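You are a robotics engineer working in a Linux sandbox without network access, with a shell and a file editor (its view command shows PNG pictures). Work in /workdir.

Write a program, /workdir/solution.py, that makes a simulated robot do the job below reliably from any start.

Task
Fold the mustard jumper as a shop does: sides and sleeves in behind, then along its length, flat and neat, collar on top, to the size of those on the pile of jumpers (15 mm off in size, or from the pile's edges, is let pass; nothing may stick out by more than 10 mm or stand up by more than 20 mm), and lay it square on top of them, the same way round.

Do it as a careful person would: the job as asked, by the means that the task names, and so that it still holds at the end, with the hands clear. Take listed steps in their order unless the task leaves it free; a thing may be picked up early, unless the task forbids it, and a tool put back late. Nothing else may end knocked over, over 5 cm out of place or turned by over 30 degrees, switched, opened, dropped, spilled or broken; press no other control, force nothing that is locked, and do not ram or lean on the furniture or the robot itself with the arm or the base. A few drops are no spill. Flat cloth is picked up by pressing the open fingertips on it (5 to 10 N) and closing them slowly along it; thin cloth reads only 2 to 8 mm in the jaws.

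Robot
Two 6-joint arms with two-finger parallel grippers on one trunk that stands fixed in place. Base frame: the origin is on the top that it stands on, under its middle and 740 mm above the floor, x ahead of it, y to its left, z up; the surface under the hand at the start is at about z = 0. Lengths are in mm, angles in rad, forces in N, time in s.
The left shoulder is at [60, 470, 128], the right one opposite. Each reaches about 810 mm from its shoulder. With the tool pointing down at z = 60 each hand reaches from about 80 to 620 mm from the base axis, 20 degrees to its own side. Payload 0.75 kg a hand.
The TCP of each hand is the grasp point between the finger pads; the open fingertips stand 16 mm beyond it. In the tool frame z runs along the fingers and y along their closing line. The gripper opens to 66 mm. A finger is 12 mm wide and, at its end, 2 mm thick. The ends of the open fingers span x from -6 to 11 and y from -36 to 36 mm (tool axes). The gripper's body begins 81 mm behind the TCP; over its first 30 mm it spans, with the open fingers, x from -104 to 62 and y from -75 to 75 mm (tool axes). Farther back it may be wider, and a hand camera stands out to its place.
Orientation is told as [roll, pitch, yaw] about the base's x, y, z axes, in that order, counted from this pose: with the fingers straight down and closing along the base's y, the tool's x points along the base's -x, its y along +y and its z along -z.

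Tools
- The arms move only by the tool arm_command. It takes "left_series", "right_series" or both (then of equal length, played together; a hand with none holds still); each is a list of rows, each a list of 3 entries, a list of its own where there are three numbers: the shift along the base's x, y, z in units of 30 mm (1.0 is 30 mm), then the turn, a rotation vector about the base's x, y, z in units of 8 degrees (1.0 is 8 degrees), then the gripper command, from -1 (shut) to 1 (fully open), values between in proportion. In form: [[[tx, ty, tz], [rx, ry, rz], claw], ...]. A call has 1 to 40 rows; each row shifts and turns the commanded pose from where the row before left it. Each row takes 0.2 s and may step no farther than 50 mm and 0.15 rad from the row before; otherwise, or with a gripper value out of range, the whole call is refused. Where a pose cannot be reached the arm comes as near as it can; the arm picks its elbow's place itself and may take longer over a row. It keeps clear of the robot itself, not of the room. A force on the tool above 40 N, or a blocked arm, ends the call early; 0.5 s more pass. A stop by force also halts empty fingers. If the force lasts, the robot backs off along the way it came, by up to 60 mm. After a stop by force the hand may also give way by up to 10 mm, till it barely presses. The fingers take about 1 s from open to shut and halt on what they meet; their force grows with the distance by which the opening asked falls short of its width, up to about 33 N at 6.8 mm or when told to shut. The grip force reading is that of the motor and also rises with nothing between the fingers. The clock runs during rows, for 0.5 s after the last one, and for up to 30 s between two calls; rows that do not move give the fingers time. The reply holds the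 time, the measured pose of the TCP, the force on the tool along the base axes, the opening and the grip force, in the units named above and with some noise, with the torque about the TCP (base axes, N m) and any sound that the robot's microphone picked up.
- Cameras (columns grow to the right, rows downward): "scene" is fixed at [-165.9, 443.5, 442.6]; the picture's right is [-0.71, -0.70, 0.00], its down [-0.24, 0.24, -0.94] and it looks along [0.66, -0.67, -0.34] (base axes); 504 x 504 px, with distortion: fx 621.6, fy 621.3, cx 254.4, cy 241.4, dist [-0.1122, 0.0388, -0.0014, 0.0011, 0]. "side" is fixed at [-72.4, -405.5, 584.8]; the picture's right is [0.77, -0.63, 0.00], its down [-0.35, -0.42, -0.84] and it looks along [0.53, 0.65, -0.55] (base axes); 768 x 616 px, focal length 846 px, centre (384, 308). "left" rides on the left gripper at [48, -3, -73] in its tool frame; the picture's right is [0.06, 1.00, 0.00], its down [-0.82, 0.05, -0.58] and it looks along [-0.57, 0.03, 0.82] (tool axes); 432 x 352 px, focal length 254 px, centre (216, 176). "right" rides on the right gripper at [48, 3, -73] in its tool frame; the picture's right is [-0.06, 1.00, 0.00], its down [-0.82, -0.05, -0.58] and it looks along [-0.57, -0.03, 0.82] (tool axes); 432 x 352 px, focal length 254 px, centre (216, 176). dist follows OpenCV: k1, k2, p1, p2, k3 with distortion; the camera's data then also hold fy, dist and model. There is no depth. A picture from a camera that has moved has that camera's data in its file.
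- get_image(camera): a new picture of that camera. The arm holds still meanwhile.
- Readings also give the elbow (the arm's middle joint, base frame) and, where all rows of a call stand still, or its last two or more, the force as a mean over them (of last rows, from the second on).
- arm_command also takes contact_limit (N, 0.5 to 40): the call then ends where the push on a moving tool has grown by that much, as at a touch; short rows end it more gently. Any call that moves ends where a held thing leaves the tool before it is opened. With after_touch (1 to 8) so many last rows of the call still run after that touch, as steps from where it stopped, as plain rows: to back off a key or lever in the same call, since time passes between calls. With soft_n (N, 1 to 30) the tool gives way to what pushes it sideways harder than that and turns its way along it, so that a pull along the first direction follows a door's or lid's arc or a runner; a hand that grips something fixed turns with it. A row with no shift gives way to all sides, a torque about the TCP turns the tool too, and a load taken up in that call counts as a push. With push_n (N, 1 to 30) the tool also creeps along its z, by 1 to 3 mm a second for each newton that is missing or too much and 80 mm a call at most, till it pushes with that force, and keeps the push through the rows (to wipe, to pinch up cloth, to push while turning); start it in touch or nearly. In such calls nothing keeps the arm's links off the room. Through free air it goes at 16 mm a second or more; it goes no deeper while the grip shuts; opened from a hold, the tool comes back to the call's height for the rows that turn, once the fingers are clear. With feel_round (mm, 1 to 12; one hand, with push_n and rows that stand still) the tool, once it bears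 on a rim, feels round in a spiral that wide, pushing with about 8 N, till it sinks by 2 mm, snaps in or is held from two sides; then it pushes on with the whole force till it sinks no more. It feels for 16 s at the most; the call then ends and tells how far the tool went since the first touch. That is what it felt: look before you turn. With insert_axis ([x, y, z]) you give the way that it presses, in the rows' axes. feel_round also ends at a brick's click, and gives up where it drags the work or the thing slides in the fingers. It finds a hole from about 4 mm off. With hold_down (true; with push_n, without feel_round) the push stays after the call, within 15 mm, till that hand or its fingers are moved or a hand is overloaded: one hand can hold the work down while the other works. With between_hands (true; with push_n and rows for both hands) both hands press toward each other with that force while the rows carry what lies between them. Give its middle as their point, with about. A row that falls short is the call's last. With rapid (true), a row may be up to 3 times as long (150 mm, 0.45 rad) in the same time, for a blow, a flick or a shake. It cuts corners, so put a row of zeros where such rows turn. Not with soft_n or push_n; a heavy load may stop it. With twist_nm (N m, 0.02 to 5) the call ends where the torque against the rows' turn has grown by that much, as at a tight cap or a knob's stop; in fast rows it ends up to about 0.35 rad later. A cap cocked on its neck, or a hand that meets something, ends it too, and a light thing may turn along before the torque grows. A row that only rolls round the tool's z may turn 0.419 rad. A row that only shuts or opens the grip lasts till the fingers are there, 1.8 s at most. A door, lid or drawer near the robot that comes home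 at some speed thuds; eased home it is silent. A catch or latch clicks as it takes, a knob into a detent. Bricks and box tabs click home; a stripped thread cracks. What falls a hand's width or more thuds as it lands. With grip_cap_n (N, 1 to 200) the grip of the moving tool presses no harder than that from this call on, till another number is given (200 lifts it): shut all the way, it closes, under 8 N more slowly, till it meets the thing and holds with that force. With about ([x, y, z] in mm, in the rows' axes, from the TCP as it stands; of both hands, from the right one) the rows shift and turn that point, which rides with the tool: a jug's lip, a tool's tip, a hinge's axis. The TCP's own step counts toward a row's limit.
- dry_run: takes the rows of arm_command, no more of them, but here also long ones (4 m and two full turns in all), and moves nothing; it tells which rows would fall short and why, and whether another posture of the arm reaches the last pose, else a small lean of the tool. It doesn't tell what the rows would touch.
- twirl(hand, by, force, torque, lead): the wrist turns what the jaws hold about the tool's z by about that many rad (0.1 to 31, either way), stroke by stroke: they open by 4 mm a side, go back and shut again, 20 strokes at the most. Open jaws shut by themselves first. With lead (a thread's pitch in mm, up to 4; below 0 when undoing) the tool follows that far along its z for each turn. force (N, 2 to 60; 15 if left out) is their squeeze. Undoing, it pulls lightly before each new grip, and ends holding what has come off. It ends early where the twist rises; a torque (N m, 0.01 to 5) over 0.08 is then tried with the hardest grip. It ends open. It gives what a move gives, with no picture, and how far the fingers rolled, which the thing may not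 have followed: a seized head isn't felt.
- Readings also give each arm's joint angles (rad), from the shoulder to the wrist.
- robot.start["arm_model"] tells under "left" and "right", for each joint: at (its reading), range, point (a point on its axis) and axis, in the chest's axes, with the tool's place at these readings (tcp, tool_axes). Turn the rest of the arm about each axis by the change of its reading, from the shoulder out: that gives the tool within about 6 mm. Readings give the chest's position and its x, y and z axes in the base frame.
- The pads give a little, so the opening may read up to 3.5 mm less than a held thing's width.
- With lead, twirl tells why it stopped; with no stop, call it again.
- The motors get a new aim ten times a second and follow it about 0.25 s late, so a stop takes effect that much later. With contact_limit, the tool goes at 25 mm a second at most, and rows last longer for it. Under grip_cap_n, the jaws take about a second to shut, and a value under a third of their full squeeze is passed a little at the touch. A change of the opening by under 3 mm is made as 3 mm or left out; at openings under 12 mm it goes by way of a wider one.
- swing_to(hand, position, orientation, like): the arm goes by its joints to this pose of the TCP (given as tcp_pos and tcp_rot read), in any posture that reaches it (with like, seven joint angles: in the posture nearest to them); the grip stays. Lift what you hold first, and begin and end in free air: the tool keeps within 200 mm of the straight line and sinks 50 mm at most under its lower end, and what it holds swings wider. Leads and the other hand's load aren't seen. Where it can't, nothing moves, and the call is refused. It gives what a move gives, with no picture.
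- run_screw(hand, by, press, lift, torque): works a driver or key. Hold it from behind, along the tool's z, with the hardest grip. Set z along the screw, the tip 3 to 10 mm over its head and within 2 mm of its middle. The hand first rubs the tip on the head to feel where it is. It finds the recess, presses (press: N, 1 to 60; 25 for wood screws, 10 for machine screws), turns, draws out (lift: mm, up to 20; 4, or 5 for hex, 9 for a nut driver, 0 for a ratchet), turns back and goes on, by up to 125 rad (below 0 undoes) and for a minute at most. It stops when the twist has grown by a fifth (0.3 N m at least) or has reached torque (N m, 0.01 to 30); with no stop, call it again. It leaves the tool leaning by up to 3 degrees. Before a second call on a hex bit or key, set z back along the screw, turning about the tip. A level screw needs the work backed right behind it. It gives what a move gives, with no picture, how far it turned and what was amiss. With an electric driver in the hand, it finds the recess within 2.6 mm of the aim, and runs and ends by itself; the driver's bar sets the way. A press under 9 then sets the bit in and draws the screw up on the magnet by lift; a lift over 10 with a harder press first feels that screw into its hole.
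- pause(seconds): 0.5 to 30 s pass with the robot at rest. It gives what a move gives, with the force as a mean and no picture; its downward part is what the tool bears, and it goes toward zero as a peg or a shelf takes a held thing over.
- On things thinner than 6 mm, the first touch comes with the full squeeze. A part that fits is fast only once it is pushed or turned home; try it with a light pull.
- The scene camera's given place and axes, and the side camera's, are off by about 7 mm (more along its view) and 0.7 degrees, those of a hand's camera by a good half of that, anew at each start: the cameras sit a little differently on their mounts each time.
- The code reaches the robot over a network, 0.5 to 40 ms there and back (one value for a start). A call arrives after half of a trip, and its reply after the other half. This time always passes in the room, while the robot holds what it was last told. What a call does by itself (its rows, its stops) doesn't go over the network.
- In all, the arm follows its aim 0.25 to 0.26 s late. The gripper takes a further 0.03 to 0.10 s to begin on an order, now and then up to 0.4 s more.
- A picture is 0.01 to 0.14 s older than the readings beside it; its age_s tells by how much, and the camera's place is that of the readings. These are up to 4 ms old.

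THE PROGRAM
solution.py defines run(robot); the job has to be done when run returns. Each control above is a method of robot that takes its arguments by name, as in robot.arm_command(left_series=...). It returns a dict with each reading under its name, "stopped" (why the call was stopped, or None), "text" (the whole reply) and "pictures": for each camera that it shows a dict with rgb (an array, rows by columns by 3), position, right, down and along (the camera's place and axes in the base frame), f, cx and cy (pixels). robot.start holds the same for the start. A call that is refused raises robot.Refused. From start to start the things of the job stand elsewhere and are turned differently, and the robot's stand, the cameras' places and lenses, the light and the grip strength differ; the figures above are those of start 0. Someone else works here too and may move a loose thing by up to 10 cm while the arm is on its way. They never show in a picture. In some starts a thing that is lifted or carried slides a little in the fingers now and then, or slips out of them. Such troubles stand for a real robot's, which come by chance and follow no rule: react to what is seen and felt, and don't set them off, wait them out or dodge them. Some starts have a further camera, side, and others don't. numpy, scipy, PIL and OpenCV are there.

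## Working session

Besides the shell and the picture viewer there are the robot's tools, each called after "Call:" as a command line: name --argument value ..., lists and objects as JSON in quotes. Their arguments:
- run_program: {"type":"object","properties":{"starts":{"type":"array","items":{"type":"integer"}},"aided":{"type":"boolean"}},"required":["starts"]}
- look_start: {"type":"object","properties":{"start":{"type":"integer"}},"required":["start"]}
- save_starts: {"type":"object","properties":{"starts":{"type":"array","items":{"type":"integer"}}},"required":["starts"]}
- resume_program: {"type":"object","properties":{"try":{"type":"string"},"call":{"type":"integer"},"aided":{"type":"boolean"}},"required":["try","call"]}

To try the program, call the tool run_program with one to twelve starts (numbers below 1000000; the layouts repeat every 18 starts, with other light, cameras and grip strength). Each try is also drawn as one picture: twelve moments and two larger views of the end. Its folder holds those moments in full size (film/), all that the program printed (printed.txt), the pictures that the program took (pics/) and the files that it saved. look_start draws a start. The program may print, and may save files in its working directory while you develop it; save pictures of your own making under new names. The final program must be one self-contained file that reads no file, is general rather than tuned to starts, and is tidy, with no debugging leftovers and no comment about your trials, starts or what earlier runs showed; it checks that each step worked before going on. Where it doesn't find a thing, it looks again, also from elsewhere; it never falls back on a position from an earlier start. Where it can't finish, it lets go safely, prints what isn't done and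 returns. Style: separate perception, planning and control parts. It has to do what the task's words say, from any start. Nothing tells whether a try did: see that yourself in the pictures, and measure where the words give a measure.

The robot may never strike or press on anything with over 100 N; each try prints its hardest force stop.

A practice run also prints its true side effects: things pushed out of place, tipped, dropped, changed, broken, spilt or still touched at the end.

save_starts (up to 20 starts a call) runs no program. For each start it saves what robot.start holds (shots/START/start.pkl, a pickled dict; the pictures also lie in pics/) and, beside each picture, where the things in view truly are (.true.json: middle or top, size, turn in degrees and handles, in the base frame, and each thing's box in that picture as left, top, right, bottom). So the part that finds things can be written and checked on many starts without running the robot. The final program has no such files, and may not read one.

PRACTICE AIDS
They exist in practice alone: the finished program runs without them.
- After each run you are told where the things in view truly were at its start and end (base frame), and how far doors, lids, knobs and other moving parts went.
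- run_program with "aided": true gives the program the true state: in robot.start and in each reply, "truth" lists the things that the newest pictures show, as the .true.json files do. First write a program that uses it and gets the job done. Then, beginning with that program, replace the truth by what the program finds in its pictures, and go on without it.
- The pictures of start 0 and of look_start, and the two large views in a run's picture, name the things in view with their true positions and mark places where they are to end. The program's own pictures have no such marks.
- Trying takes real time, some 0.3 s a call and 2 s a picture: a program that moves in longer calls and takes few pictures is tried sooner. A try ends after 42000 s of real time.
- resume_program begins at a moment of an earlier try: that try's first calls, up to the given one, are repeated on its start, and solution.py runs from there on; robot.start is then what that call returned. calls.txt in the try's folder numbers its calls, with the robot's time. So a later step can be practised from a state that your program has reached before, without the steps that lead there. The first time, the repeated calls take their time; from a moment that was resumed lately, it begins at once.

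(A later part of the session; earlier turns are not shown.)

```bash
cd /workdir; python3 -c "
import json,glob,pickle
for s in range(18):
    seen={}
    for f in glob.glob(f'shots/{s}/pics/*.true.json'):
        for t in json.load(open(f))['things']:
            t.pop('box',0);seen[t['name']]=t
    d=pickle.load(open(f'shots/{s}/start.pkl','rb'))
    print(s,d['left_tcp_pos'],d['right_tcp_pos'],d['arm_model']['left']['point'][1])
    for t in seen.values(): print('   ',t)
"
```

```text
0 [335.3, 114.6, 205.9] [336.6, -108.8, 206.6] [60.0, 470.0, 0.0]
    {'name': 'mustard jumper', 'centre': [367.0, 0.0, 2.0], 'corners': [[468.0, 354.0, 2.0], [282.0, 247.0, 1.0], [282.0, -247.0, 1.0], [468.0, -354.0, 2.0]], 'top_z': 10.0, 'own_corners': [[468.0, 353.0, 6.0], [468.0, -353.0, 6.0], [225.0, -164.0, 1.0], [225.0, 164.0, 1.0]], 'lies_open': 1.0, 'neck': [184.0, 0.0, 2.0]}
1 [318.5, 156.0, 243.2] [326.3, -139.1, 253.9] [60.0, 470.0, 0.0]
    {'name': 'mustard jumper', 'centre': [367.0, 0.0, 2.0], 'corners': [[468.0, 354.0, 2.0], [282.0, 247.0, 1.0], [282.0, -247.0, 1.0], [468.0, -354.0, 2.0]], 'top_z': 10.0, 'own_corners': [[468.0, 353.0, 6.0], [468.0, -353.0, 6.0], [225.0, -164.0, 1.0], [225.0, 164.0, 1.0]], 'lies_open': 1.0, 'neck': [184.0, 0.0, 2.0]}
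    {'name': 'folded blue jumper', 'centre': [392.0, 544.0, 64.0], 'size': [184.0, 183.0, 26.0], 'yaw': 108.0, 'tilt': 0, 'foot_top_z': [51.0, 77.0]}
    {'name': 'folded red jumper', 'centre': [389.0, 531.0, 38.0], 'size': [184.0, 183.0, 26.0], 'yaw': 109.0, 'tilt': 0, 'foot_top_z': [25.0, 52.0]}
2 [332.6, 123.0, 256.7] [315.9, -160.8, 241.6] [60.0, 470.0, 0.0]
    {'name': 'mustard jumper', 'centre': [277.0, -64.0, 2.0], 'corners': [[372.0, 292.0, 2.0], [188.0, 181.0, 1.0], [196.0, -312.0, 1.0], [384.0, -416.0, 2.0]], 'top_z': 10.0, 'own_corners': [[372.0, 291.0, 6.0], [384.0, -415.0, 6.0], [138.0, -231.0, 1.0], [133.0, 98.0, 1.0]], 'lies_open': 1.0, 'neck': [94.0, -67.0, 2.0]}
3 [377.3, 181.7, 206.9] [323.9, -143.0, 234.5] [60.0, 470.0, 0.0]
    {'name': 'mustard jumper', 'centre': [367.0, 0.0, 2.0], 'corners': [[468.0, 354.0, 2.0], [282.0, 247.0, 1.0], [282.0, -247.0, 1.0], [468.0, -354.0, 2.0]], 'top_z': 10.0, 'own_corners': [[468.0, 353.0, 6.0], [468.0, -353.0, 6.0], [225.0, -164.0, 1.0], [225.0, 164.0, 1.0]], 'lies_open': 1.0, 'neck': [184.0, 0.0, 2.0]}
    {'name': 'folded green jumper', 'centre': [469.0, 526.0, 13.0], 'size': [184.0, 183.0, 26.0], 'yaw': 89.0, 'tilt': 0, 'foot_top_z': [-1.0, 27.0]}
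4 [380.0, 175.9, 207.0] [346.9, -71.6, 205.5] [60.0, 470.0, 0.0]
    {'name': 'mustard jumper', 'centre': [383.0, -10.0, 2.0], 'corners': [[329.0, 245.0, 1.0], [268.0, -244.0, 1.0], [440.0, -373.0, 2.0], [527.0, 329.0, 2.0]], 'top_z': 10.0, 'own_corners': [[527.0, 328.0, 6.0], [439.0, -373.0, 6.0], [222.0, -155.0, 1.0], [263.0, 171.0, 1.0]], 'lies_open': 1.0, 'neck': [201.0, 13.0, 2.0]}
    {'name': 'folded blue jumper', 'centre': [428.0, 580.0, 64.0], 'size': [184.0, 183.0, 26.0], 'yaw': 63.0, 'tilt': 0, 'foot_top_z': [51.0, 77.0]}
    {'name': 'folded red jumper', 'centre': [427.0, 583.0, 38.0], 'size': [184.0, 183.0, 26.0], 'yaw': 64.0, 'tilt': 0, 'foot_top_z': [25.0, 52.0]}
    {'name': 'folded green jumper', 'centre': [429.0, 575.0, 13.0], 'size': [184.0, 183.0, 26.0], 'yaw': 61.0, 'tilt': 0, 'foot_top_z': [-1.0, 27.0]}
5 [351.1, 44.6, 205.2] [273.9, -224.9, 301.8] [60.0, 470.0, 0.0]
    {'name': 'mustard jumper', 'centre': [417.0, -144.0, 2.0], 'corners': [[506.0, 213.0, 2.0], [324.0, 100.0, 1.0], [341.0, -393.0, 1.0], [530.0, -494.0, 2.0]], 'top_z': 10.0, 'own_corners': [[506.0, 213.0, 6.0], [530.0, -493.0, 6.0], [281.0, -313.0, 1.0], [270.0, 15.0, 1.0]], 'lies_open': 1.0, 'neck': [234.0, -150.0, 2.0]}
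    {'name': 'folded blue jumper', 'centre': [425.0, 427.0, 64.0], 'size': [184.0, 183.0, 26.0], 'yaw': 100.0, 'tilt': 0, 'foot_top_z': [51.0, 77.0]}
    {'name': 'folded red jumper', 'centre': [422.0, 413.0, 38.0], 'size': [184.0, 183.0, 26.0], 'yaw': 101.0, 'tilt': 0, 'foot_top_z': [25.0, 52.0]}
    {'name': 'folded green jumper', 'centre': [429.0, 411.0, 13.0], 'size': [184.0, 183.0, 26.0], 'yaw': 98.0, 'tilt': 0, 'foot_top_z': [-1.0, 27.0]}
6 [331.6, 125.2, 206.1] [311.5, -170.1, 276.3] [60.0, 470.0, 0.0]
    {'name': 'mustard jumper', 'centre': [367.0, -50.0, 2.0], 'corners': [[468.0, 304.0, 2.0], [282.0, 197.0, 1.0], [282.0, -297.0, 1.0], [468.0, -404.0, 2.0]], 'top_z': 10.0, 'own_corners': [[468.0, 303.0, 6.0], [468.0, -403.0, 6.0], [225.0, -214.0, 1.0], [225.0, 114.0, 1.0]], 'lies_open': 1.0, 'neck': [184.0, -50.0, 2.0]}
    {'name': 'folded blue jumper', 'centre': [336.0, 478.0, 64.0], 'size': [184.0, 183.0, 26.0], 'yaw': 111.0, 'tilt': 0, 'foot_top_z': [51.0, 77.0]}
    {'name': 'folded red jumper', 'centre': [333.0, 465.0, 38.0], 'size': [184.0, 183.0, 26.0], 'yaw': 112.0, 'tilt': 0, 'foot_top_z': [25.0, 52.0]}
    {'name': 'folded green jumper', 'centre': [340.0, 462.0, 13.0], 'size': [184.0, 183.0, 26.0], 'yaw': 110.0, 'tilt': 0, 'foot_top_z': [-1.0, 27.0]}
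7 [382.9, 168.7, 205.8] [320.4, -150.9, 206.1] [60.0, 470.0, 0.0]
    {'name': 'mustard jumper', 'centre': [406.0, -65.0, 2.0], 'corners': [[511.0, 288.0, 2.0], [324.0, 183.0, 1.0], [319.0, -311.0, 1.0], [503.0, -420.0, 2.0]], 'top_z': 10.0, 'own_corners': [[511.0, 287.0, 6.0], [503.0, -419.0, 6.0], [263.0, -228.0, 1.0], [266.0, 101.0, 1.0]], 'lies_open': 1.0, 'neck': [223.0, -63.0, 2.0]}
    {'name': 'folded blue jumper', 'centre': [449.0, 564.0, 64.0], 'size': [184.0, 183.0, 26.0], 'yaw': 107.0, 'tilt': 0, 'foot_top_z': [51.0, 77.0]}
    {'name': 'folded red jumper', 'centre': [446.0, 550.0, 38.0], 'size': [184.0, 183.0, 26.0], 'yaw': 108.0, 'tilt': 0, 'foot_top_z': [25.0, 52.0]}
    {'name': 'folded green jumper', 'centre': [453.0, 546.0, 13.0], 'size': [184.0, 183.0, 26.0], 'yaw': 105.0, 'tilt': 0, 'foot_top_z': [-1.0, 27.0]}
8 [319.7, 153.8, 272.6] [371.5, -192.1, 207.2] [60.0, 470.0, 0.0]
    {'name': 'mustard jumper', 'centre': [305.0, -62.0, 2.0], 'corners': [[368.0, 300.0, 2.0], [194.0, 174.0, 1.0], [247.0, -317.0, 1.0], [443.0, -403.0, 2.0]], 'top_z': 10.0, 'own_corners': [[368.0, 300.0, 6.0], [443.0, -403.0, 6.0], [182.0, -241.0, 1.0], [147.0, 86.0, 1.0]], 'lies_open': 1.0, 'neck': [123.0, -82.0, 2.0]}
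    {'name': 'folded blue jumper', 'centre': [333.0, 529.0, 64.0], 'size': [184.0, 183.0, 26.0], 'yaw': 81.0, 'tilt': 0, 'foot_top_z': [51.0, 77.0]}
    {'name': 'folded red jumper', 'centre': [325.0, 530.0, 38.0], 'size': [184.0, 183.0, 26.0], 'yaw': 82.0, 'tilt': 0, 'foot_top_z': [25.0, 52.0]}
9 [365.9, 201.7, 207.4] [317.6, -157.3, 207.3] [60.0, 470.0, 0.0]
    {'name': 'mustard jumper', 'centre': [317.0, 0.0, 2.0], 'corners': [[418.0, 354.0, 2.0], [232.0, 247.0, 1.0], [232.0, -247.0, 1.0], [418.0, -354.0, 2.0]], 'top_z': 10.0, 'own_corners': [[418.0, 353.0, 6.0], [418.0, -353.0, 6.0], [175.0, -164.0, 1.0], [175.0, 164.0, 1.0]], 'lies_open': 1.0, 'neck': [134.0, 0.0, 2.0]}
    {'name': 'folded blue jumper', 'centre': [299.0, 556.0, 64.0], 'size': [184.0, 183.0, 26.0], 'yaw': 97.0, 'tilt': 0, 'foot_top_z': [51.0, 77.0]}
    {'name': 'folded red jumper', 'centre': [295.0, 545.0, 38.0], 'size': [184.0, 183.0, 26.0], 'yaw': 98.0, 'tilt': 0, 'foot_top_z': [25.0, 52.0]}
    {'name': 'folded green jumper', 'centre': [302.0, 543.0, 13.0], 'size': [184.0, 183.0, 26.0], 'yaw': 95.0, 'tilt': 0, 'foot_top_z': [-1.0, 27.0]}
10 [384.6, 165.3, 206.9] [330.5, -126.6, 206.0] [60.0, 470.0, 0.0]
    {'name': 'mustard jumper', 'centre': [377.0, -44.0, 2.0], 'corners': [[303.0, 206.0, 1.0], [281.0, -287.0, 1.0], [462.0, -402.0, 2.0], [494.0, 304.0, 2.0]], 'top_z': 10.0, 'own_corners': [[494.0, 304.0, 6.0], [462.0, -402.0, 6.0], [228.0, -202.0, 1.0], [243.0, 126.0, 1.0]], 'lies_open': 1.0, 'neck': [194.0, -36.0, 2.0]}
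    {'name': 'folded blue jumper', 'centre': [329.0, 533.0, 64.0], 'size': [184.0, 183.0, 26.0], 'yaw': 74.0, 'tilt': 0, 'foot_top_z': [51.0, 77.0]}
    {'name': 'folded red jumper', 'centre': [324.0, 535.0, 38.0], 'size': [184.0, 183.0, 26.0], 'yaw': 75.0, 'tilt': 0, 'foot_top_z': [25.0, 52.0]}
    {'name': 'folded green jumper', 'centre': [329.0, 528.0, 13.0], 'size': [184.0, 183.0, 26.0], 'yaw': 73.0, 'tilt': 0, 'foot_top_z': [-1.0, 27.0]}
11 [350.7, 228.3, 247.3] [335.2, -113.8, 248.3] [60.0, 470.0, 0.0]
    {'name': 'mustard jumper', 'centre': [402.0, -8.0, 2.0], 'corners': [[506.0, 345.0, 2.0], [319.0, 239.0, 1.0], [315.0, -254.0, 1.0], [500.0, -363.0, 2.0]], 'top_z': 10.0, 'own_corners': [[506.0, 344.0, 6.0], [500.0, -362.0, 6.0], [259.0, -171.0, 1.0], [262.0, 157.0, 1.0]], 'lies_open': 1.0, 'neck': [219.0, -6.0, 2.0]}
    {'name': 'folded green jumper', 'centre': [433.0, 571.0, 13.0], 'size': [184.0, 183.0, 26.0], 'yaw': 107.0, 'tilt': 0, 'foot_top_z': [-1.0, 27.0]}
12 [361.6, 210.0, 207.0] [287.9, -35.8, 225.1] [60.0, 470.0, 0.0]
    {'name': 'mustard jumper', 'centre': [267.0, 50.0, 2.0], 'corners': [[368.0, 404.0, 2.0], [182.0, 297.0, 1.0], [182.0, -197.0, 1.0], [368.0, -304.0, 2.0]], 'top_z': 10.0, 'own_corners': [[368.0, 403.0, 6.0], [368.0, -303.0, 6.0], [125.0, -114.0, 1.0], [125.0, 214.0, 1.0]], 'lies_open': 1.0, 'neck': [84.0, 50.0, 2.0]}
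    {'name': 'folded blue jumper', 'centre': [301.0, 605.0, 64.0], 'size': [184.0, 183.0, 26.0], 'yaw': 110.0, 'tilt': 0, 'foot_top_z': [51.0, 77.0]}
    {'name': 'folded red jumper', 'centre': [298.0, 593.0, 38.0], 'size': [184.0, 183.0, 26.0], 'yaw': 111.0, 'tilt': 0, 'foot_top_z': [25.0, 52.0]}
    {'name': 'folded green jumper', 'centre': [306.0, 589.0, 13.0], 'size': [184.0, 183.0, 26.0], 'yaw': 108.0, 'tilt': 0, 'foot_top_z': [-1.0, 27.0]}
13 [376.5, 183.1, 206.4] [329.6, -129.2, 206.7] [60.0, 470.0, 0.0]
    {'name': 'mustard jumper', 'centre': [340.0, -64.0, 2.0], 'corners': [[383.0, 301.0, 2.0], [217.0, 166.0, 1.0], [296.0, -321.0, 1.0], [496.0, -397.0, 2.0]], 'top_z': 10.0, 'own_corners': [[383.0, 301.0, 6.0], [496.0, -396.0, 6.0], [226.0, -249.0, 1.0], [174.0, 76.0, 1.0]], 'lies_open': 1.0, 'neck': [159.0, -93.0, 2.0]}
    {'name': 'folded blue jumper', 'centre': [373.0, 550.0, 64.0], 'size': [184.0, 183.0, 26.0], 'yaw': 107.0, 'tilt': 0, 'foot_top_z': [51.0, 77.0]}
    {'name': 'folded red jumper', 'centre': [370.0, 536.0, 38.0], 'size': [184.0, 183.0, 26.0], 'yaw': 108.0, 'tilt': 0, 'foot_top_z': [25.0, 52.0]}
    {'name': 'folded green jumper', 'centre': [377.0, 532.0, 13.0], 'size': [184.0, 183.0, 26.0], 'yaw': 105.0, 'tilt': 0, 'foot_top_z': [-1.0, 27.0]}
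14 [289.7, 11.4, 205.7] [320.9, -268.5, 280.1] [60.0, 470.0, 0.0]
    {'name': 'mustard jumper', 'centre': [342.0, -170.0, 2.0], 'corners': [[305.0, 88.0, 1.0], [212.0, -397.0, 1.0], [375.0, -537.0, 2.0], [507.0, 158.0, 2.0]], 'top_z': 10.0, 'own_corners': [[507.0, 158.0, 6.0], [375.0, -536.0, 6.0], [172.0, -305.0, 1.0], [234.0, 18.0, 1.0]], 'lies_open': 1.0, 'neck': [162.0, -136.0, 2.0]}
    {'name': 'folded blue jumper', 'centre': [394.0, 413.0, 64.0], 'size': [184.0, 183.0, 26.0], 'yaw': 95.0, 'tilt': 0, 'foot_top_z': [51.0, 77.0]}
    {'name': 'folded red jumper', 'centre': [390.0, 405.0, 38.0], 'size': [184.0, 183.0, 26.0], 'yaw': 96.0, 'tilt': 0, 'foot_top_z': [25.0, 52.0]}
15 [332.4, 123.9, 251.8] [370.2, -195.3, 206.9] [60.0, 470.0, 0.0]
    {'name': 'mustard jumper', 'centre': [320.0, -56.0, 2.0], 'corners': [[413.0, 300.0, 2.0], [230.0, 189.0, 1.0], [241.0, -304.0, 1.0], [429.0, -407.0, 2.0]], 'top_z': 10.0, 'own_corners': [[413.0, 299.0, 6.0], [429.0, -407.0, 6.0], [182.0, -223.0, 1.0], [175.0, 105.0, 1.0]], 'lies_open': 1.0, 'neck': [137.0, -60.0, 2.0]}
16 [369.8, 196.3, 207.4] [346.7, -70.3, 206.1] [60.0, 470.0, 0.0]
    {'name': 'mustard jumper', 'centre': [441.0, 10.0, 2.0], 'corners': [[536.0, 366.0, 2.0], [352.0, 255.0, 1.0], [360.0, -238.0, 1.0], [548.0, -342.0, 2.0]], 'top_z': 10.0, 'own_corners': [[536.0, 365.0, 6.0], [548.0, -341.0, 6.0], [302.0, -157.0, 1.0], [297.0, 172.0, 1.0]], 'lies_open': 1.0, 'neck': [258.0, 7.0, 2.0]}
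    {'name': 'folded blue jumper', 'centre': [456.0, 601.0, 64.0], 'size': [184.0, 183.0, 26.0], 'yaw': 66.0, 'tilt': 0, 'foot_top_z': [51.0, 77.0]}
    {'name': 'folded red jumper', 'centre': [454.0, 603.0, 38.0], 'size': [184.0, 183.0, 26.0], 'yaw': 67.0, 'tilt': 0, 'foot_top_z': [25.0, 52.0]}
17 [360.5, 212.0, 208.1] [281.9, -69.8, 245.8] [60.0, 470.0, 0.0]
    {'name': 'mustard jumper', 'centre': [392.0, -6.0, 2.0], 'corners': [[314.0, 243.0, 1.0], [300.0, -250.0, 1.0], [483.0, -363.0, 2.0], [503.0, 345.0, 2.0]], 'top_z': 10.0, 'own_corners': [[503.0, 344.0, 6.0], [483.0, -362.0, 6.0], [246.0, -166.0, 1.0], [255.0, 162.0, 1.0]], 'lies_open': 1.0, 'neck': [209.0, -1.0, 2.0]}
```

View /workdir/runs/002_start1/pics/000_side.png

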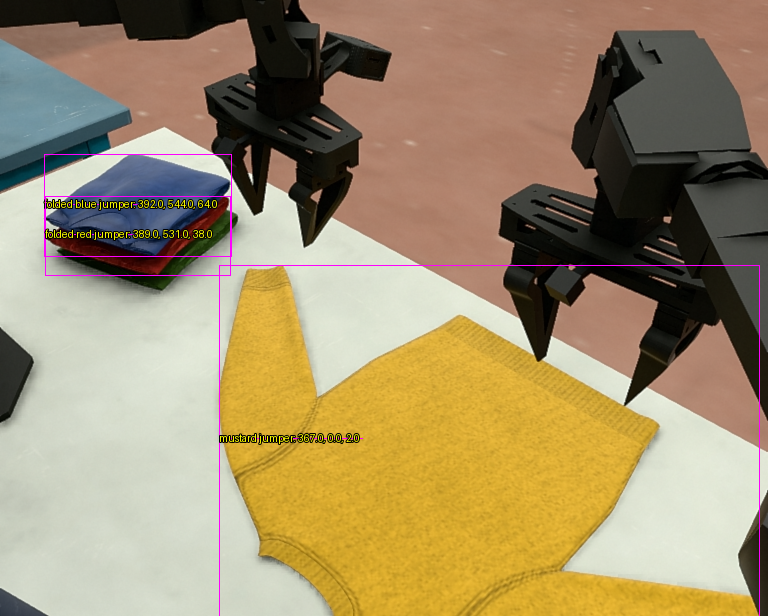

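```bash
mkdir -p /workdir/dev; cd /workdir/dev; cat > util.py <<'EOF'
import numpy as np, cv2, json, pickle
def project(p, P):
    P=np.asarray(P,float)
    d=P-np.asarray(p['position'])
    z=d@np.asarray(p['along']); 
    z=np.where(z>1,z,np.nan)
    x=(d@np.asarray(p['right']))/z; y=(d@np.asarray(p['down']))/z
    if p.get('dist') is not None:
        k1,k2,p1,p2,k3=p['dist']; r2=x*x+y*y
        g=1+k1*r2+k2*r2**2+k3*r2**3
        x,y=x*g+2*p1*x*y+p2*(r2+2*x*x), y*g+p1*(r2+2*y*y)+2*p2*x*y
    return np.stack([p['cx']+p['f']*x, p['cy']+p.get('fy',p['f'])*y],-1)
def rect(p,z=2,x0=-50,x1=700,y0=-600,y1=750,s=1.0,grid=True):
    xs=np.arange(x1,x0,-1/s); ys=np.arange(y1,y0,-1/s)
    X,Y=np.meshgrid(xs,ys,indexing='ij')
    uv=np.nan_to_num(project(p,np.stack([X,Y,np.full_like(X,z)],-1)),nan=-10).astype(np.float32)
    im=cv2.remap(p['rgb'],uv[...,0]-.5,uv[...,1]-.5,cv2.INTER_LINEAR)
    if grid:
        for x in range(int(np.ceil(x0/50)*50),int(x1),50):
            r=int((x1-x)*s); im[r,::4]=(0,0,255); cv2.putText(im,str(x),(2,r-2),0,.4,(255,0,0),1)
        for y in range(int(np.ceil(y0/50)*50),int(y1),50):
            c=int((y1-y)*s)
            if c<im.shape[1]: im[::4,c]=(0,0,255); cv2.putText(im,str(y),(c+1,12),0,.4,(255,0,0),1)
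    return im
def loadpic(path):
    p=json.load(open(path.replace('.png','.json'))); p['rgb']=cv2.imread(path)[:,:,::-1].copy(); return p
def save(n,im): cv2.imwrite(n,im[:,:,::-1])
EOF
python3 -c "
from util import *
d=pickle.load(open('../shots/6/start.pkl','rb'))
save('/tmp/a.png',rect(d['pictures']['side']))
d=pickle.load(open('../shots/10/start.pkl','rb'))
save('/tmp/b.png',rect(d['pictures']['side'],z=75,x0=150,x1=520,y0=350,y1=720,s=2.5))
"
```

```text
Traceback (most recent call last):
  File "<string>", line 4, in <module>
    save('/tmp/a.png',rect(d['pictures']['side']))
                      ~~~~^^^^^^^^^^^^^^^^^^^^^^^
  File "/workdir/dev/util.py", line 20, in rect
    r=int((x1-x)*s); im[r,::4]=(0,0,255); cv2.putText(im,str(x),(2,r-2),0,.4,(255,0,0),1)
                     ~~^^^^^^^
IndexError: index 750 is out of bounds for axis 0 with size 750
```

View /tmp/a.png

```text
The path /tmp/a.png does not exist. Please provide a valid path.
```

View /tmp/b.png

```text
The path /tmp/b.png does not exist. Please provide a valid path.
```

```bash
cd /workdir/dev; sed -i 's/r=int((x1-x)\*s); im/r=min(int((x1-x)*s),im.shape[0]-1); im/' util.py
python3 -c "
from util import *
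d=pickle.load(open('../shots/6/start.pkl','rb'))
save('/tmp/a.png',rect(d['pictures']['side']))
d=pickle.load(open('../shots/10/start.pkl','rb'))
save('/tmp/b.png',rect(d['pictures']['side'],z=75,x0=150,x1=520,y0=350,y1=720,s=2.5))
"
```

```text
(no output)
```

View /tmp/a.png

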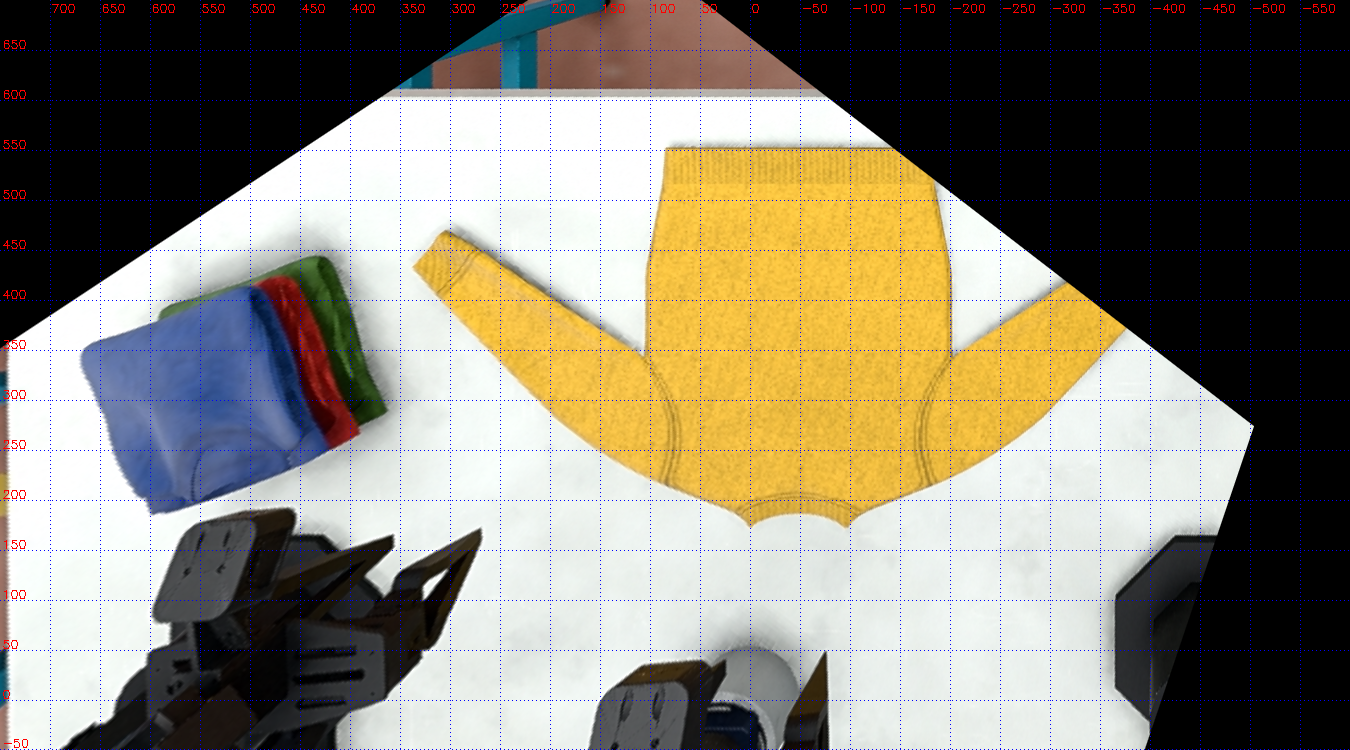

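View /tmp/b.png

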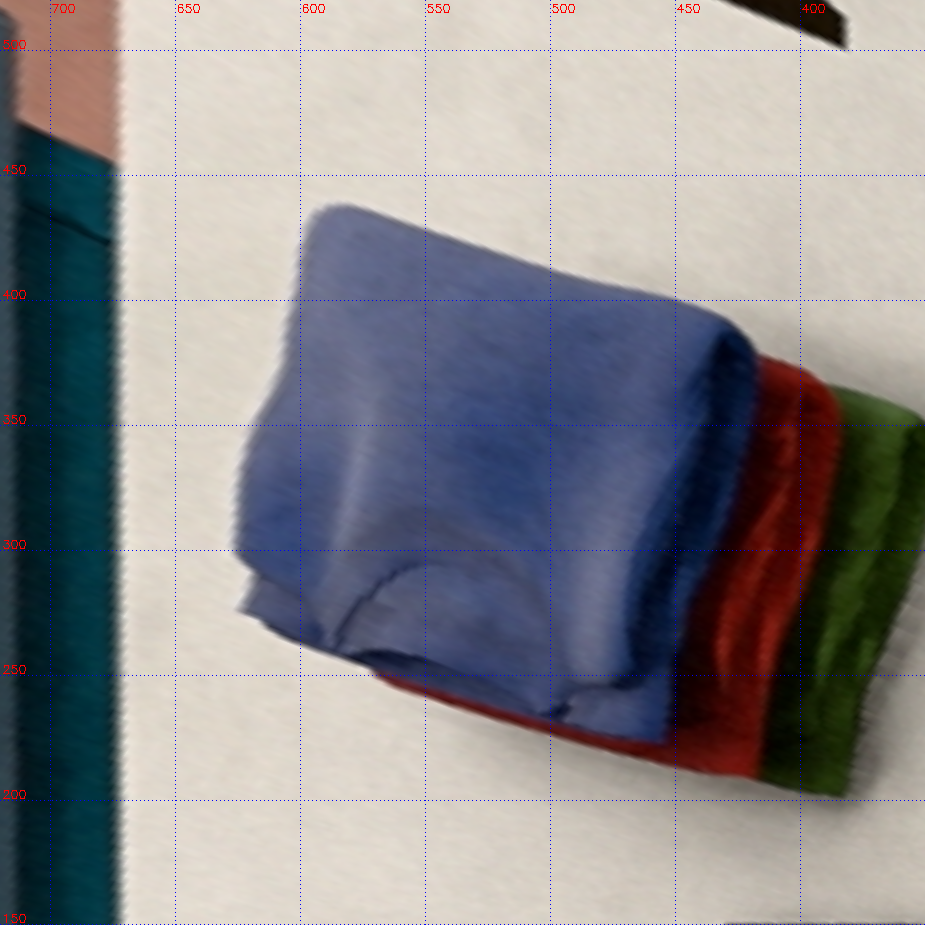

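```bash
cd /workdir; cat > solution.py <<'EOF'
import numpy as np, time, os, sys
def run(robot):
    print(os.getcwd(), os.listdir('.'), os.path.exists('/workdir/dev/util.py'), __file__)
    print([a for a in dir(robot) if not a.startswith('_')])
    print(robot.start.get('truth'))
    Z=[0,0,0]
    t=time.time()
    r=robot.arm_command(left_series=[[[0,0,1],Z,1]]*3, right_series=[[[0,0,1],Z,1]]*3)
    print(time.time()-t, r['text'], r.keys(), r['pictures'].keys())
    for i in range(3):
        r=robot.arm_command(left_series=[[Z,Z,1]]*2)
        print(r['t'], r['left_tcp_pos'], r['left_tcp_rot'], r['left_force'], r['right_tcp_pos'])
    r=robot.arm_command(left_series=[[[0,0,-1],Z,1]]*3)
    print(r['t'], r['left_tcp_pos'], r['left_tcp_rot'], r['left_force'])
    t=time.time()
    r=robot.get_image(camera='left')
    print(time.time()-t, r['text'], r.keys(), r['pictures'].keys())
    r=robot.dry_run(left_series=[[[20,0,0],Z,1]])
    print(r['text'], r.keys())
    r=robot.pause(seconds=1)
    print(r['text'], r.keys())
EOF
```

```text
(no output)
```

Call:
run_program --starts '[0]' --aided true

```text
start 0: the program ran to its end; ended at 7 s after 8 calls; force stops 0; side effects: none; picture: runs/003_start0/film.png
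truly, at the start (base frame, mm): mustard jumper middle [367.0, 0.0, 2.0], its own corners (two of the hem, then the upper outer ends) [[468.0, 353.0, 6.0], [468.0, -353.0, 6.0], [225.0, -164.0, 1.0], [225.0, 164.0, 1.0]], the middle of its top edge [184.0, 0.0, 2.0], 100% lying open
truly, at the end (base frame, mm): mustard jumper middle [367.0, 0.0, 2.0], its own corners (two of the hem, then the upper outer ends) [[468.0, 353.0, 6.0], [468.0, -353.0, 6.0], [225.0, -164.0, 1.0], [225.0, 164.0, 1.0]], the middle of its top edge [184.0, 0.0, 2.0], 100% lying open
l's z of: [3.84, -2.094]
right joints allow a turn about the tool's z of: [2.094, -3.84]
chest position: [-0.0, 0.1, 127.9]
chest axes: [[1.0, 0.0, 0.0], [0.0, 1.0, 0.0], [0.0, 0.0, 1.0]] dict_keys(['stopped', 'text', 't', 'left_tcp_pos', 'left_tcp_rot', 'left_force', 'left_moment', 'left_finger_gap', 'left_gripper_force', 'left_joint angles', 'left_elbow', 'right_tcp_pos', 'right_tcp_rot', 'right_force', 'right_moment', 'right_finger_gap', 'right_gripper_force', 'right_joint angles', 'right_elbow', "left joints allow a turn about the tool's z of", "right joints allow a turn about the tool's z of", 'chest position', 'chest axes', 'truth', 'pictures']) dict_keys([])
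2.1 [335.3, 114.6, 297.6] [0.005, 0.002, -0.002] [-3.5, 5.2, -4.5] [336.3, -109.9, 303.7]
3.0 [335.3, 114.6, 297.6] [0.005, 0.002, -0.002] [-4.5, 4.4, -4.8] [336.3, -109.9, 303.7]
3.9 [335.3, 114.6, 297.6] [0.005, 0.002, -0.002] [-4.6, 4.9, -3.6] [336.3, -109.9, 303.7]
5.0 [337.3, 113.0, 197.5] [0.027, 0.019, 0.0] [3.7, -4.3, 1.3]
0.6136586666107178 taken dict_keys(['stopped', 'text', 'taken', 'truth', 'pictures']) dict_keys(['left'])
left hand would fall short: row 1 (row 1: the arm is stretched; short by 475.0 mm and 0.0 rad; no clear posture reaches the last pose from here) dict_keys(['stopped', 'text', 'left hand would fall short', 'truth', 'pictures'])
t: 6.6
left_tcp_pos: [336.8, 112.8, 196.7]
left_tcp_rot: [0.026, 0.017, 0.0]
left_force: [3.4, -4.7, 1.8]
left_mean force: [3.66, -4.37, 1.78]
left_moment: [0.04, 0.08, 0.03]
left_finger_gap: 66.0
left_gripper_force: 0.0
left_joint angles: [0.913, 0.349, 0.0, 1.201, -0.002, 1.625, 0.911]
left_elbow: [157.0, 345.1, 390.0]
right_tcp_pos: [336.3, -109.8, 303.7]
right_tcp_rot: [-0.002, 0.0, 0.002]
right_force: [-3.4, -4.8, -4.0]
right_mean force: [-3.24, -4.27, -3.9]
right_moment: [0.08, -0.05, 0.0]
right_finger_gap: 66.0
right_gripper_force: 0.0
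right_joint angles: [0.916, 0.452, 0.0, 0.667, 0.0, 2.026, 0.915]
right_elbow: [171.8, -324.2, 372.0]
chest position: [-0.0, 0.1, 127.9]
chest axes: [[1.0, 0.0, 0.0], [0.0, 1.0, 0.0], [0.0, 0.0, 1.0]] dict_keys(['stopped', 'text', 't', 'left_tcp_pos', 'left_tcp_rot', 'left_force', 'left_mean force', 'left_moment', 'left_finger_gap', 'left_gripper_force', 'left_joint angles', 'left_elbow', 'right_tcp_pos', 'right_tcp_rot', 'right_force', 'right_mean force', 'right_moment', 'right_finger_gap', 'right_gripper_force', 'right_joint angles', 'right_elbow', 'chest position', 'chest axes', 'truth', 'pictures'])
```

```bash
cd /workdir; ls -R runs/003_start0; head -40 runs/003_start0/printed.txt; cat runs/003_start0/calls.txt
```

```text
runs/003_start0:
calls.txt
film
film.png
pics
printed.txt
solution.py

runs/003_start0/film:
00_0s.png
01_0s.png
02_0s.png
03_5s.png
04_5s.png
05_5s.png
06_5s.png
07_5s.png
08_5s.png
09_7s.png
10_7s.png
11_7s.png

runs/003_start0/pics:
000_left.json
000_left.png
000_right.json
000_right.png
000_scene.json
000_scene.png
000_side.json
000_side.png
007_left.json
007_left.png
/workdir/runs/003_start0 ['.link', 'solution.py', 'printed.txt', 'pics'] True solution.py
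['Refused', 'start']
[{'name': 'mustard jumper', 'centre': [367.0, 0.0, 2.0], 'corners': [[468.0, 354.0, 2.0], [282.0, 247.0, 1.0], [282.0, -247.0, 1.0], [468.0, -354.0, 2.0]], 'top_z': 10.0, 'own_corners': [[468.0, 353.0, 6.0], [468.0, -353.0, 6.0], [225.0, -164.0, 1.0], [225.0, 164.0, 1.0]], 'lies_open': 1.0, 'neck': [184.0, 0.0, 2.0]}]
0.7004520893096924 t: 1.1
left_tcp_pos: [335.2, 114.8, 297.2]
left_tcp_rot: [0.005, 0.0, -0.002]
left_force: [-4.3, 5.3, -3.8]
left_moment: [-0.08, -0.02, -0.03]
left_finger_gap: 66.0
left_gripper_force: 0.1
left_joint angles: [0.913, 0.408, 0.0, 0.759, -0.002, 1.977, 0.909]
left_elbow: [165.9, 332.0, 380.0]
right_tcp_pos: [336.2, -109.9, 302.8]
right_tcp_rot: [-0.002, 0.0, 0.002]
right_force: [-2.0, -3.6, -3.1]
right_moment: [0.04, -0.05, -0.01]
right_finger_gap: 66.0
right_gripper_force: 0.0
right_joint angles: [0.916, 0.449, 0.0, 0.675, 0.0, 2.021, 0.915]
right_elbow: [172.0, -324.1, 373.0]
left joints allow a turn about the tool's z of: [3.84, -2.094]
right joints allow a turn about the tool's z of: [2.094, -3.84]
chest position: [-0.0, 0.1, 127.9]
chest axes: [[1.0, 0.0, 0.0], [0.0, 1.0, 0.0], [0.0, 0.0, 1.0]] dict_keys(['stopped', 'text', 't', 'left_tcp_pos', 'left_tcp_rot', 'left_force', 'left_moment', 'left_finger_gap', 'left_gripper_force', 'left_joint angles', 'left_elbow', 'right_tcp_pos', 'right_tcp_rot', 'right_force', 'right_moment', 'right_finger_gap', 'right_gripper_force', 'right_joint angles', 'right_elbow', "left joints allow a turn about the tool's z of", "right joints allow a turn about the tool's z of", 'chest position', 'chest axes', 'truth', 'pictures']) dict_keys([])
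2.1 [335.3, 114.6, 297.6] [0.005, 0.002, -0.002] [-3.5, 5.2, -4.5] [336.3, -109.9, 303.7]
3.0 [335.3, 114.6, 297.6] [0.005, 0.002, -0.002] [-4.5, 4.4, -4.8] [336.3, -109.9, 303.7]
3.9 [335.3, 114.6, 297.6] [0.005, 0.002, -0.002] [-4.6, 4.9, -3.6] [336.3, -109.9, 303.7]
5.0 [337.3, 113.0, 197.5] [0.027, 0.019, 0.0] [3.7, -4.3, 1.3]
0.6136586666107178 taken dict_keys(['stopped', 'text', 'taken', 'truth', 'pictures']) dict_keys(['left'])
left hand would fall short: row 1 (row 1: the arm is stretched; short by 475.0 mm and 0.0 rad; no clear posture reaches the last pose from here) dict_keys(['stopped', 'text', 'left hand would fall short', 'truth', 'pictures'])
t: 6.6
left_tcp_pos: [336.8, 112.8, 196.7]
left_tcp_rot: [0.026, 0.017, 0.0]
left_force: [3.4, -4.7, 1.8]
left_mean force: [3.66, -4.37, 1.78]
left_moment: [0.04, 0.08, 0.03]
left_finger_gap: 66.0
left_gripper_force: 0.0
left_joint angles: [0.913, 0.349, 0.0, 1.201, -0.002, 1.625, 0.911]
left_elbow: [157.0, 345.1, 390.0]
1 1.1 s arm_command
2 2.1 s arm_command
3 3.0 s arm_command
4 3.9 s arm_command
5 5.0 s arm_command
6 5.1 s get_image
7 5.1 s dry_run
8 6.6 s pause
```

View /workdir/runs/003_start0/film.png

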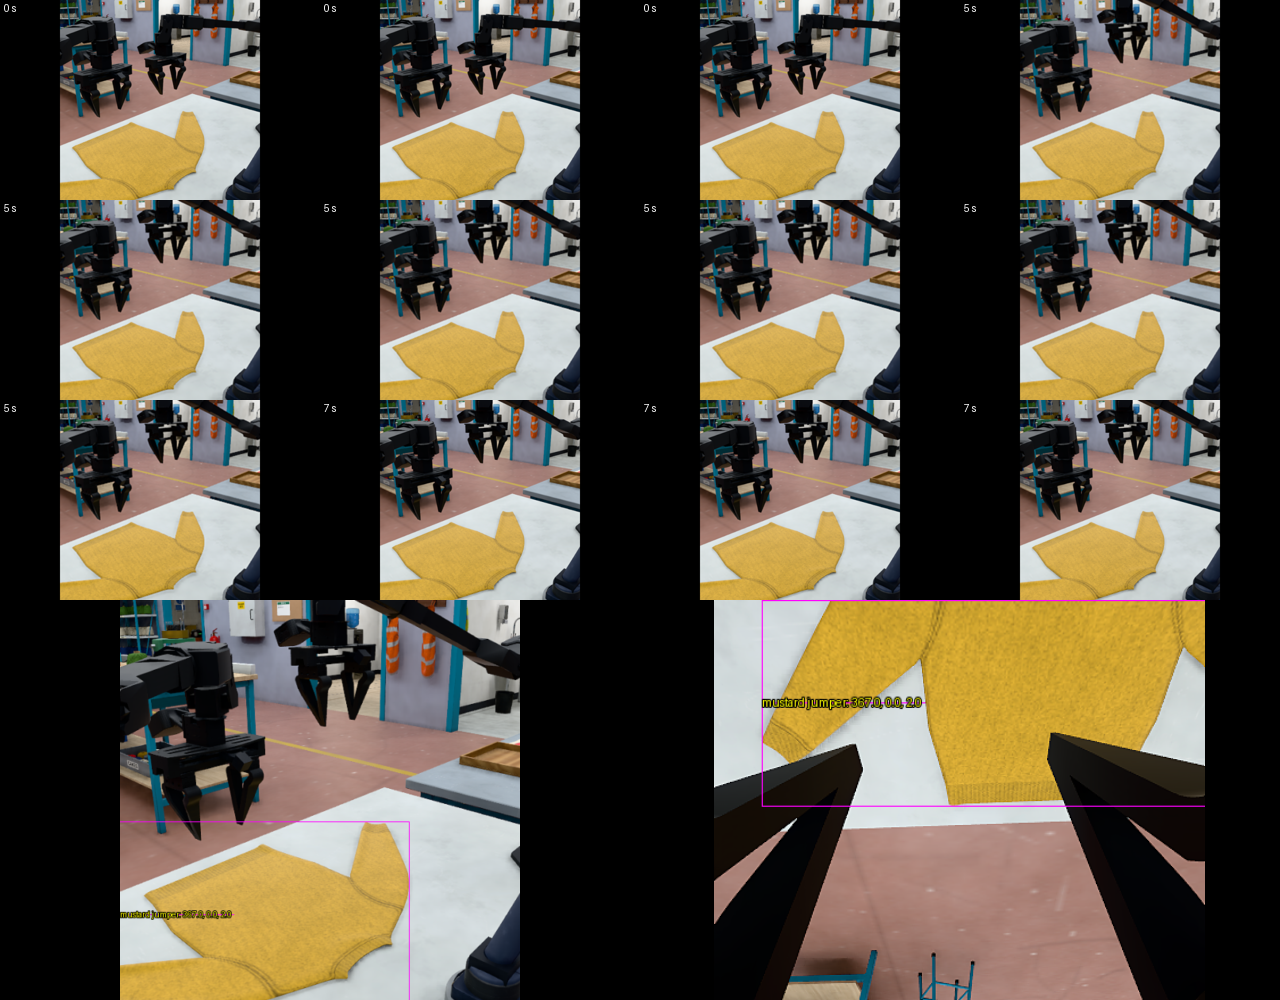

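```bash
cd /workdir/dev; cat > lib0.py <<'EOF'
import numpy as np, time, pickle, cv2
from scipy.spatial.transform import Rotation as Rot
R0=np.diag([-1.,1,-1])
def rpy2R(r): return Rot.from_euler('xyz',r).as_matrix()@R0
def rv(v): return Rot.from_rotvec(v).as_matrix()
def logR(R): return Rot.from_matrix(R).as_rotvec()
def down(yaw=0,lean=(0,0)):
    """yaw deg; lean: deg by which the fingers point toward +x,+y"""
    l=np.radians(lean)
    return rv([l[1],-l[0],0])@rv([0,0,np.radians(yaw)])@R0
class Bot:
    def __init__(s,robot):
        s.robot=robot; s.r=robot.start
        s.cmd={h:s.pose(h) for h in ('left','right')}
        s.g={h:(1. if s.r[h+'_finger_gap']>60 else -1.) for h in ('left','right')}
        s.n=0
    def pose(s,h): return np.array(s.r[h+'_tcp_pos']),rpy2R(s.r[h+'_tcp_rot'])
    def log(s,tag='',hs=('left','right')):
        r=s.r
        print(tag,'t',r['t'],'stop',r['stopped'],*[f"| {h[0]} {r[h+'_tcp_pos']} cmd {np.round(s.cmd[h][0])} rot {r[h+'_tcp_rot']} F {r[h+'_force']} gap {r[h+'_finger_gap']} gf {r[h+'_gripper_force']}" for h in hs],flush=True)
    def rows(s,paths,grips=None,**kw):
        n=len(next(iter(paths.values())))
        for a in range(0,n,40):
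            args={}
            for h,P in paths.items():
                p,R=s.cmd[h]; rows=[]
                for i,(q,Q) in list(enumerate(P))[a:a+40]:
                    if grips and h in grips: s.g[h]=float(grips[h][i] if np.ndim(grips[h]) else grips[h])
                    rows.append([((q-p)/30).tolist(),(logR(Q@R.T)/np.radians(8)).tolist(),s.g[h]]); p,R=np.array(q,float),Q
                args[h+'_series']=rows; s.cmd[h]=(p,R)
            s.r=s.robot.arm_command(**args,**kw)
            if s.r['stopped']: print('STOP',s.r['stopped']); break
        return s.r
    def move(s,step=30,rstep=.12,grips=None,hold=0,**tg):
        kw={k:tg.pop(k) for k in list(tg) if k not in('left','right')}
        ways={}
        for h,W in tg.items():
            if isinstance(W,tuple): W=[W]
            L=[s.cmd[h]]
            for p,R in W: L.append((np.array(p,float) if p is not None else L[-1][0],R if R is not None else L[-1][1]))
            ways[h]=L
        m=len(next(iter(ways.values())))
        paths={h:[] for h in ways}
        for k in range(1,m):
            n=1
            for h,L in ways.items():
                n=max(n,int(np.ceil(max(np.linalg.norm(L[k][0]-L[k-1][0])/step,np.linalg.norm(logR(L[k][1]@L[k-1][1].T))/rstep))))
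            for h,L in ways.items():
                w=logR(L[k][1]@L[k-1][1].T)
                for i in range(1,n+1): paths[h].append((L[k-1][0]+(L[k][0]-L[k-1][0])*i/n,rv(w*i/n)@L[k-1][1]))
        for h in paths: paths[h]+=[paths[h][-1]]*hold
        return s.rows(paths,grips,**kw)
    def grip(s,hs,g,n=5,**kw):
        return s.rows({h:[s.cmd[h]]*n for h in hs},{h:np.linspace(s.g[h],g,n+1)[1:] for h in hs},**kw)
    def snap(s,tag,cams=('side',)):
        out={}
        for c in cams:
            r=s.robot.get_image(camera=c); p=r['pictures'][c]; out[c]=p
            pickle.dump(dict(pic=p,r={k:v for k,v in s.r.items() if k!='pictures'},truth=r.get('truth')),open(f'{s.n:02d}_{tag}_{c}.pkl','wb'))
        if r.get('truth'): print(tag,[t for t in r['truth'] if 'mustard' in t['name']])
        s.n+=1
        return out
EOF
cat > sheet.py <<'EOF'
import sys,glob,pickle,cv2,numpy as np,os
run=sorted(glob.glob('/workdir/runs/*'))[-1] if sys.argv[1]=='last' else glob.glob(f'/workdir/runs/{sys.argv[1]}*')[0]
pat=sys.argv[2] if len(sys.argv)>2 else '*'
cols=int(sys.argv[3]) if len(sys.argv)>3 else 3
W=1920//cols; H=int(W*.8)
fs=sorted(sum([glob.glob(f'{run}/{p}.pkl') for p in pat.split(',')],[]))
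ims=[]
for f in fs:
    im=pickle.load(open(f,'rb'))['pic']['rgb']
    k=min(W/im.shape[1],H/im.shape[0]); im=cv2.resize(im,None,fx=k,fy=k,interpolation=cv2.INTER_AREA if k<1 else cv2.INTER_CUBIC)
    c=np.zeros((H,W,3),np.uint8); c[:im.shape[0],:im.shape[1]]=im[:H,:W]
    cv2.putText(c,os.path.basename(f)[:-4],(4,18),0,.6,(0,255,0),2); ims.append(c)
while len(ims)%cols: ims.append(np.zeros((H,W,3),np.uint8))
cv2.imwrite('/tmp/s.png',np.vstack([np.hstack(ims[i:i+cols]) for i in range(0,len(ims),cols)])[:,:,::-1])
EOF
cd ..; cat > solution.py <<'EOF'
import sys; sys.path.insert(0,'/workdir/dev')
from lib0 import *
def run(robot):
    b=Bot(robot); T=time.time()
    b.move(left=((380,440,300),down(0,(-30,0))),right=((300,-300,250),None)); b.log('look')
    b.snap('pile',('left',))
    b.move(left=((435,290,60),down(50))); b.log('above')
    b.snap('above',('left','side'))
    b.move(left=((435,290,30),None)); b.log('low')
    b.move(left=((435,290,0),None),contact_limit=4,step=5); b.log('touch'); print(b.r['text'])
    b.grip(['left'],1,n=8,push_n=7); b.log('push'); print(b.r['text'])
    b.snap('pushed',('left','side'))
    b.grip(['left'],-1,n=12,push_n=7); b.log('shut')
    b.snap('shut',('left','side'))
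    b.cmd['left']=b.pose('left')
    b.move(left=((410,250,120),None)); b.log('lift')
    b.snap('lift',('left','side'))
    b.move(left=((380,100,220),None)); b.log('lift')
    b.snap('lift',('left','side'))
    b.move(left=[((400,0,150),None),((450,-50,35),None)]); b.log('lift')
    b.snap('lay',('left','side'))
    b.grip(['left'],0.3)
    b.move(left=((450,-50,150),None)); b.log('lift')
    b.snap('free',('left','side'))
    print(time.time()-T)
EOF
```

```text
(no output)
```

Call:
run_program --starts '[6]' --aided true

```text
start 6: the program ran to its end; ended at 25 s after 26 calls; force stops 0; side effects: none; picture: runs/004_start6/film.png
truly, at the start (base frame, mm): mustard jumper middle [367.0, -50.0, 2.0], its own corners (two of the hem, then the upper outer ends) [[468.0, 303.0, 6.0], [468.0, -403.0, 6.0], [225.0, -214.0, 1.0], [225.0, 114.0, 1.0]], the middle of its top edge [184.0, -50.0, 2.0], 100% lying open; folded blue jumper middle [336.0, 478.0, 64.0], turned 111.0 degrees; folded red jumper middle [333.0, 465.0, 38.0], turned 112.0 degrees; folded green jumper middle [340.0, 462.0, 13.0], turned 110.0 degrees
truly, at the end (base frame, mm): mustard jumper middle [374.0, -86.0, 6.0], its own corners (two of the hem, then the upper outer ends) [[446.0, 40.0, 6.0], [462.0, -402.0, 6.0], [227.0, -205.0, 1.0], [258.0, 48.0, 13.0]], the middle of its top edge [195.0, -38.0, 2.0], 85% lying open
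0, 2.0]], 'top_z': 17.0, 'own_corners': [[484.0, 280.0, 5.0], [467.0, -403.0, 6.0], [225.0, -213.0, 1.0], [237.0, 117.0, 1.0]], 'lies_open': 1.0, 'neck': [187.0, -47.0, 2.0]}]
lift t 19.6 stop None | l [408.8, 253.9, 96.8] cmd [410. 250. 120.] rot [0.012, -0.089, 0.873] F [-1.1, -0.1, -2.3] gap 4.5 gf 9.2 | r [301.7, -287.1, 249.1] cmd [ 300. -300.  250.] rot [-0.012, 0.016, 0.002] F [0.2, 0.0, -0.5] gap 66.0 gf 0.0
lift [{'name': 'mustard jumper', 'centre': [371.0, -48.0, 13.0], 'corners': [[433.0, 296.0, 39.0], [304.0, 193.0, 4.0], [319.0, -330.0, 2.0], [463.0, -403.0, 2.0]], 'top_z': 96.0, 'own_corners': [[451.0, 259.0, 52.0], [462.0, -402.0, 6.0], [227.0, -205.0, 1.0], [249.0, 123.0, 1.0]], 'lies_open': 0.99, 'neck': [196.0, -38.0, 2.0]}]
lift t 21.6 stop None | l [379.0, 103.1, 211.2] cmd [380. 100. 220.] rot [-0.019, -0.094, 0.871] F [-3.0, 4.9, -2.4] gap 4.5 gf 8.7 | r [301.7, -287.1, 249.1] cmd [ 300. -300.  250.] rot [-0.012, 0.016, 0.002] F [-0.7, -1.0, -1.2] gap 66.0 gf 0.1
lift [{'name': 'mustard jumper', 'centre': [368.0, -70.0, 32.0], 'corners': [[551.0, 83.0, 2.0], [260.0, 123.0, 33.0], [319.0, -330.0, 2.0], [463.0, -403.0, 2.0]], 'top_z': 213.0, 'own_corners': [[424.0, 112.0, 170.0], [462.0, -402.0, 6.0], [227.0, -205.0, 1.0], [254.0, 116.0, 27.0]], 'lies_open': 0.91, 'neck': [196.0, -38.0, 2.0]}]
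lift t 23.1 stop None | l [396.5, 20.0, 151.9] cmd [450. -50.  35.] rot [-0.019, -0.092, 0.871] F [-2.2, 3.1, -0.5] gap 4.5 gf 9.0 | r [301.7, -287.2, 249.1] cmd [ 300. -300.  250.] rot [-0.012, 0.016, 0.002] F [-0.8, 0.8, 0.1] gap 66.0 gf 0.1
lay [{'name': 'mustard jumper', 'centre': [371.0, -85.0, 20.0], 'corners': [[551.0, 83.0, 2.0], [226.0, 75.0, 5.0], [319.0, -330.0, 2.0], [463.0, -403.0, 2.0]], 'top_z': 154.0, 'own_corners': [[441.0, 28.0, 111.0], [462.0, -402.0, 6.0], [227.0, -205.0, 1.0], [261.0, 47.0, 12.0]], 'lies_open': 0.85, 'neck': [196.0, -38.0, 2.0]}]
lift t 25.4 stop None | l [395.8, 20.5, 156.0] cmd [450. -50. 150.] rot [-0.019, -0.091, 0.876] F [-1.0, 1.6, 0.2] gap 42.9 gf 0.1 | r [301.7, -287.1, 249.1] cmd [ 300. -300.  250.] rot [-0.012, 0.016, 0.002] F [-0.1, -1.0, 0.3] gap 66.0 gf 0.1
free [{'name': 'mustard jumper', 'centre': [374.0, -86.0, 6.0], 'corners': [[551.0, 83.0, 2.0], [225.0, 74.0, 4.0], [319.0, -330.0, 2.0], [463.0, -403.0, 2.0]], 'top_z': 42.0, 'own_corners': [[446.0, 40.0, 6.0], [462.0, -402.0, 6.0], [227.0, -205.0, 1.0], [258.0, 48.0, 13.0]], 'lies_open': 0.85, 'neck': [195.0, -38.0, 2.0]}]
180.06774926185608
```

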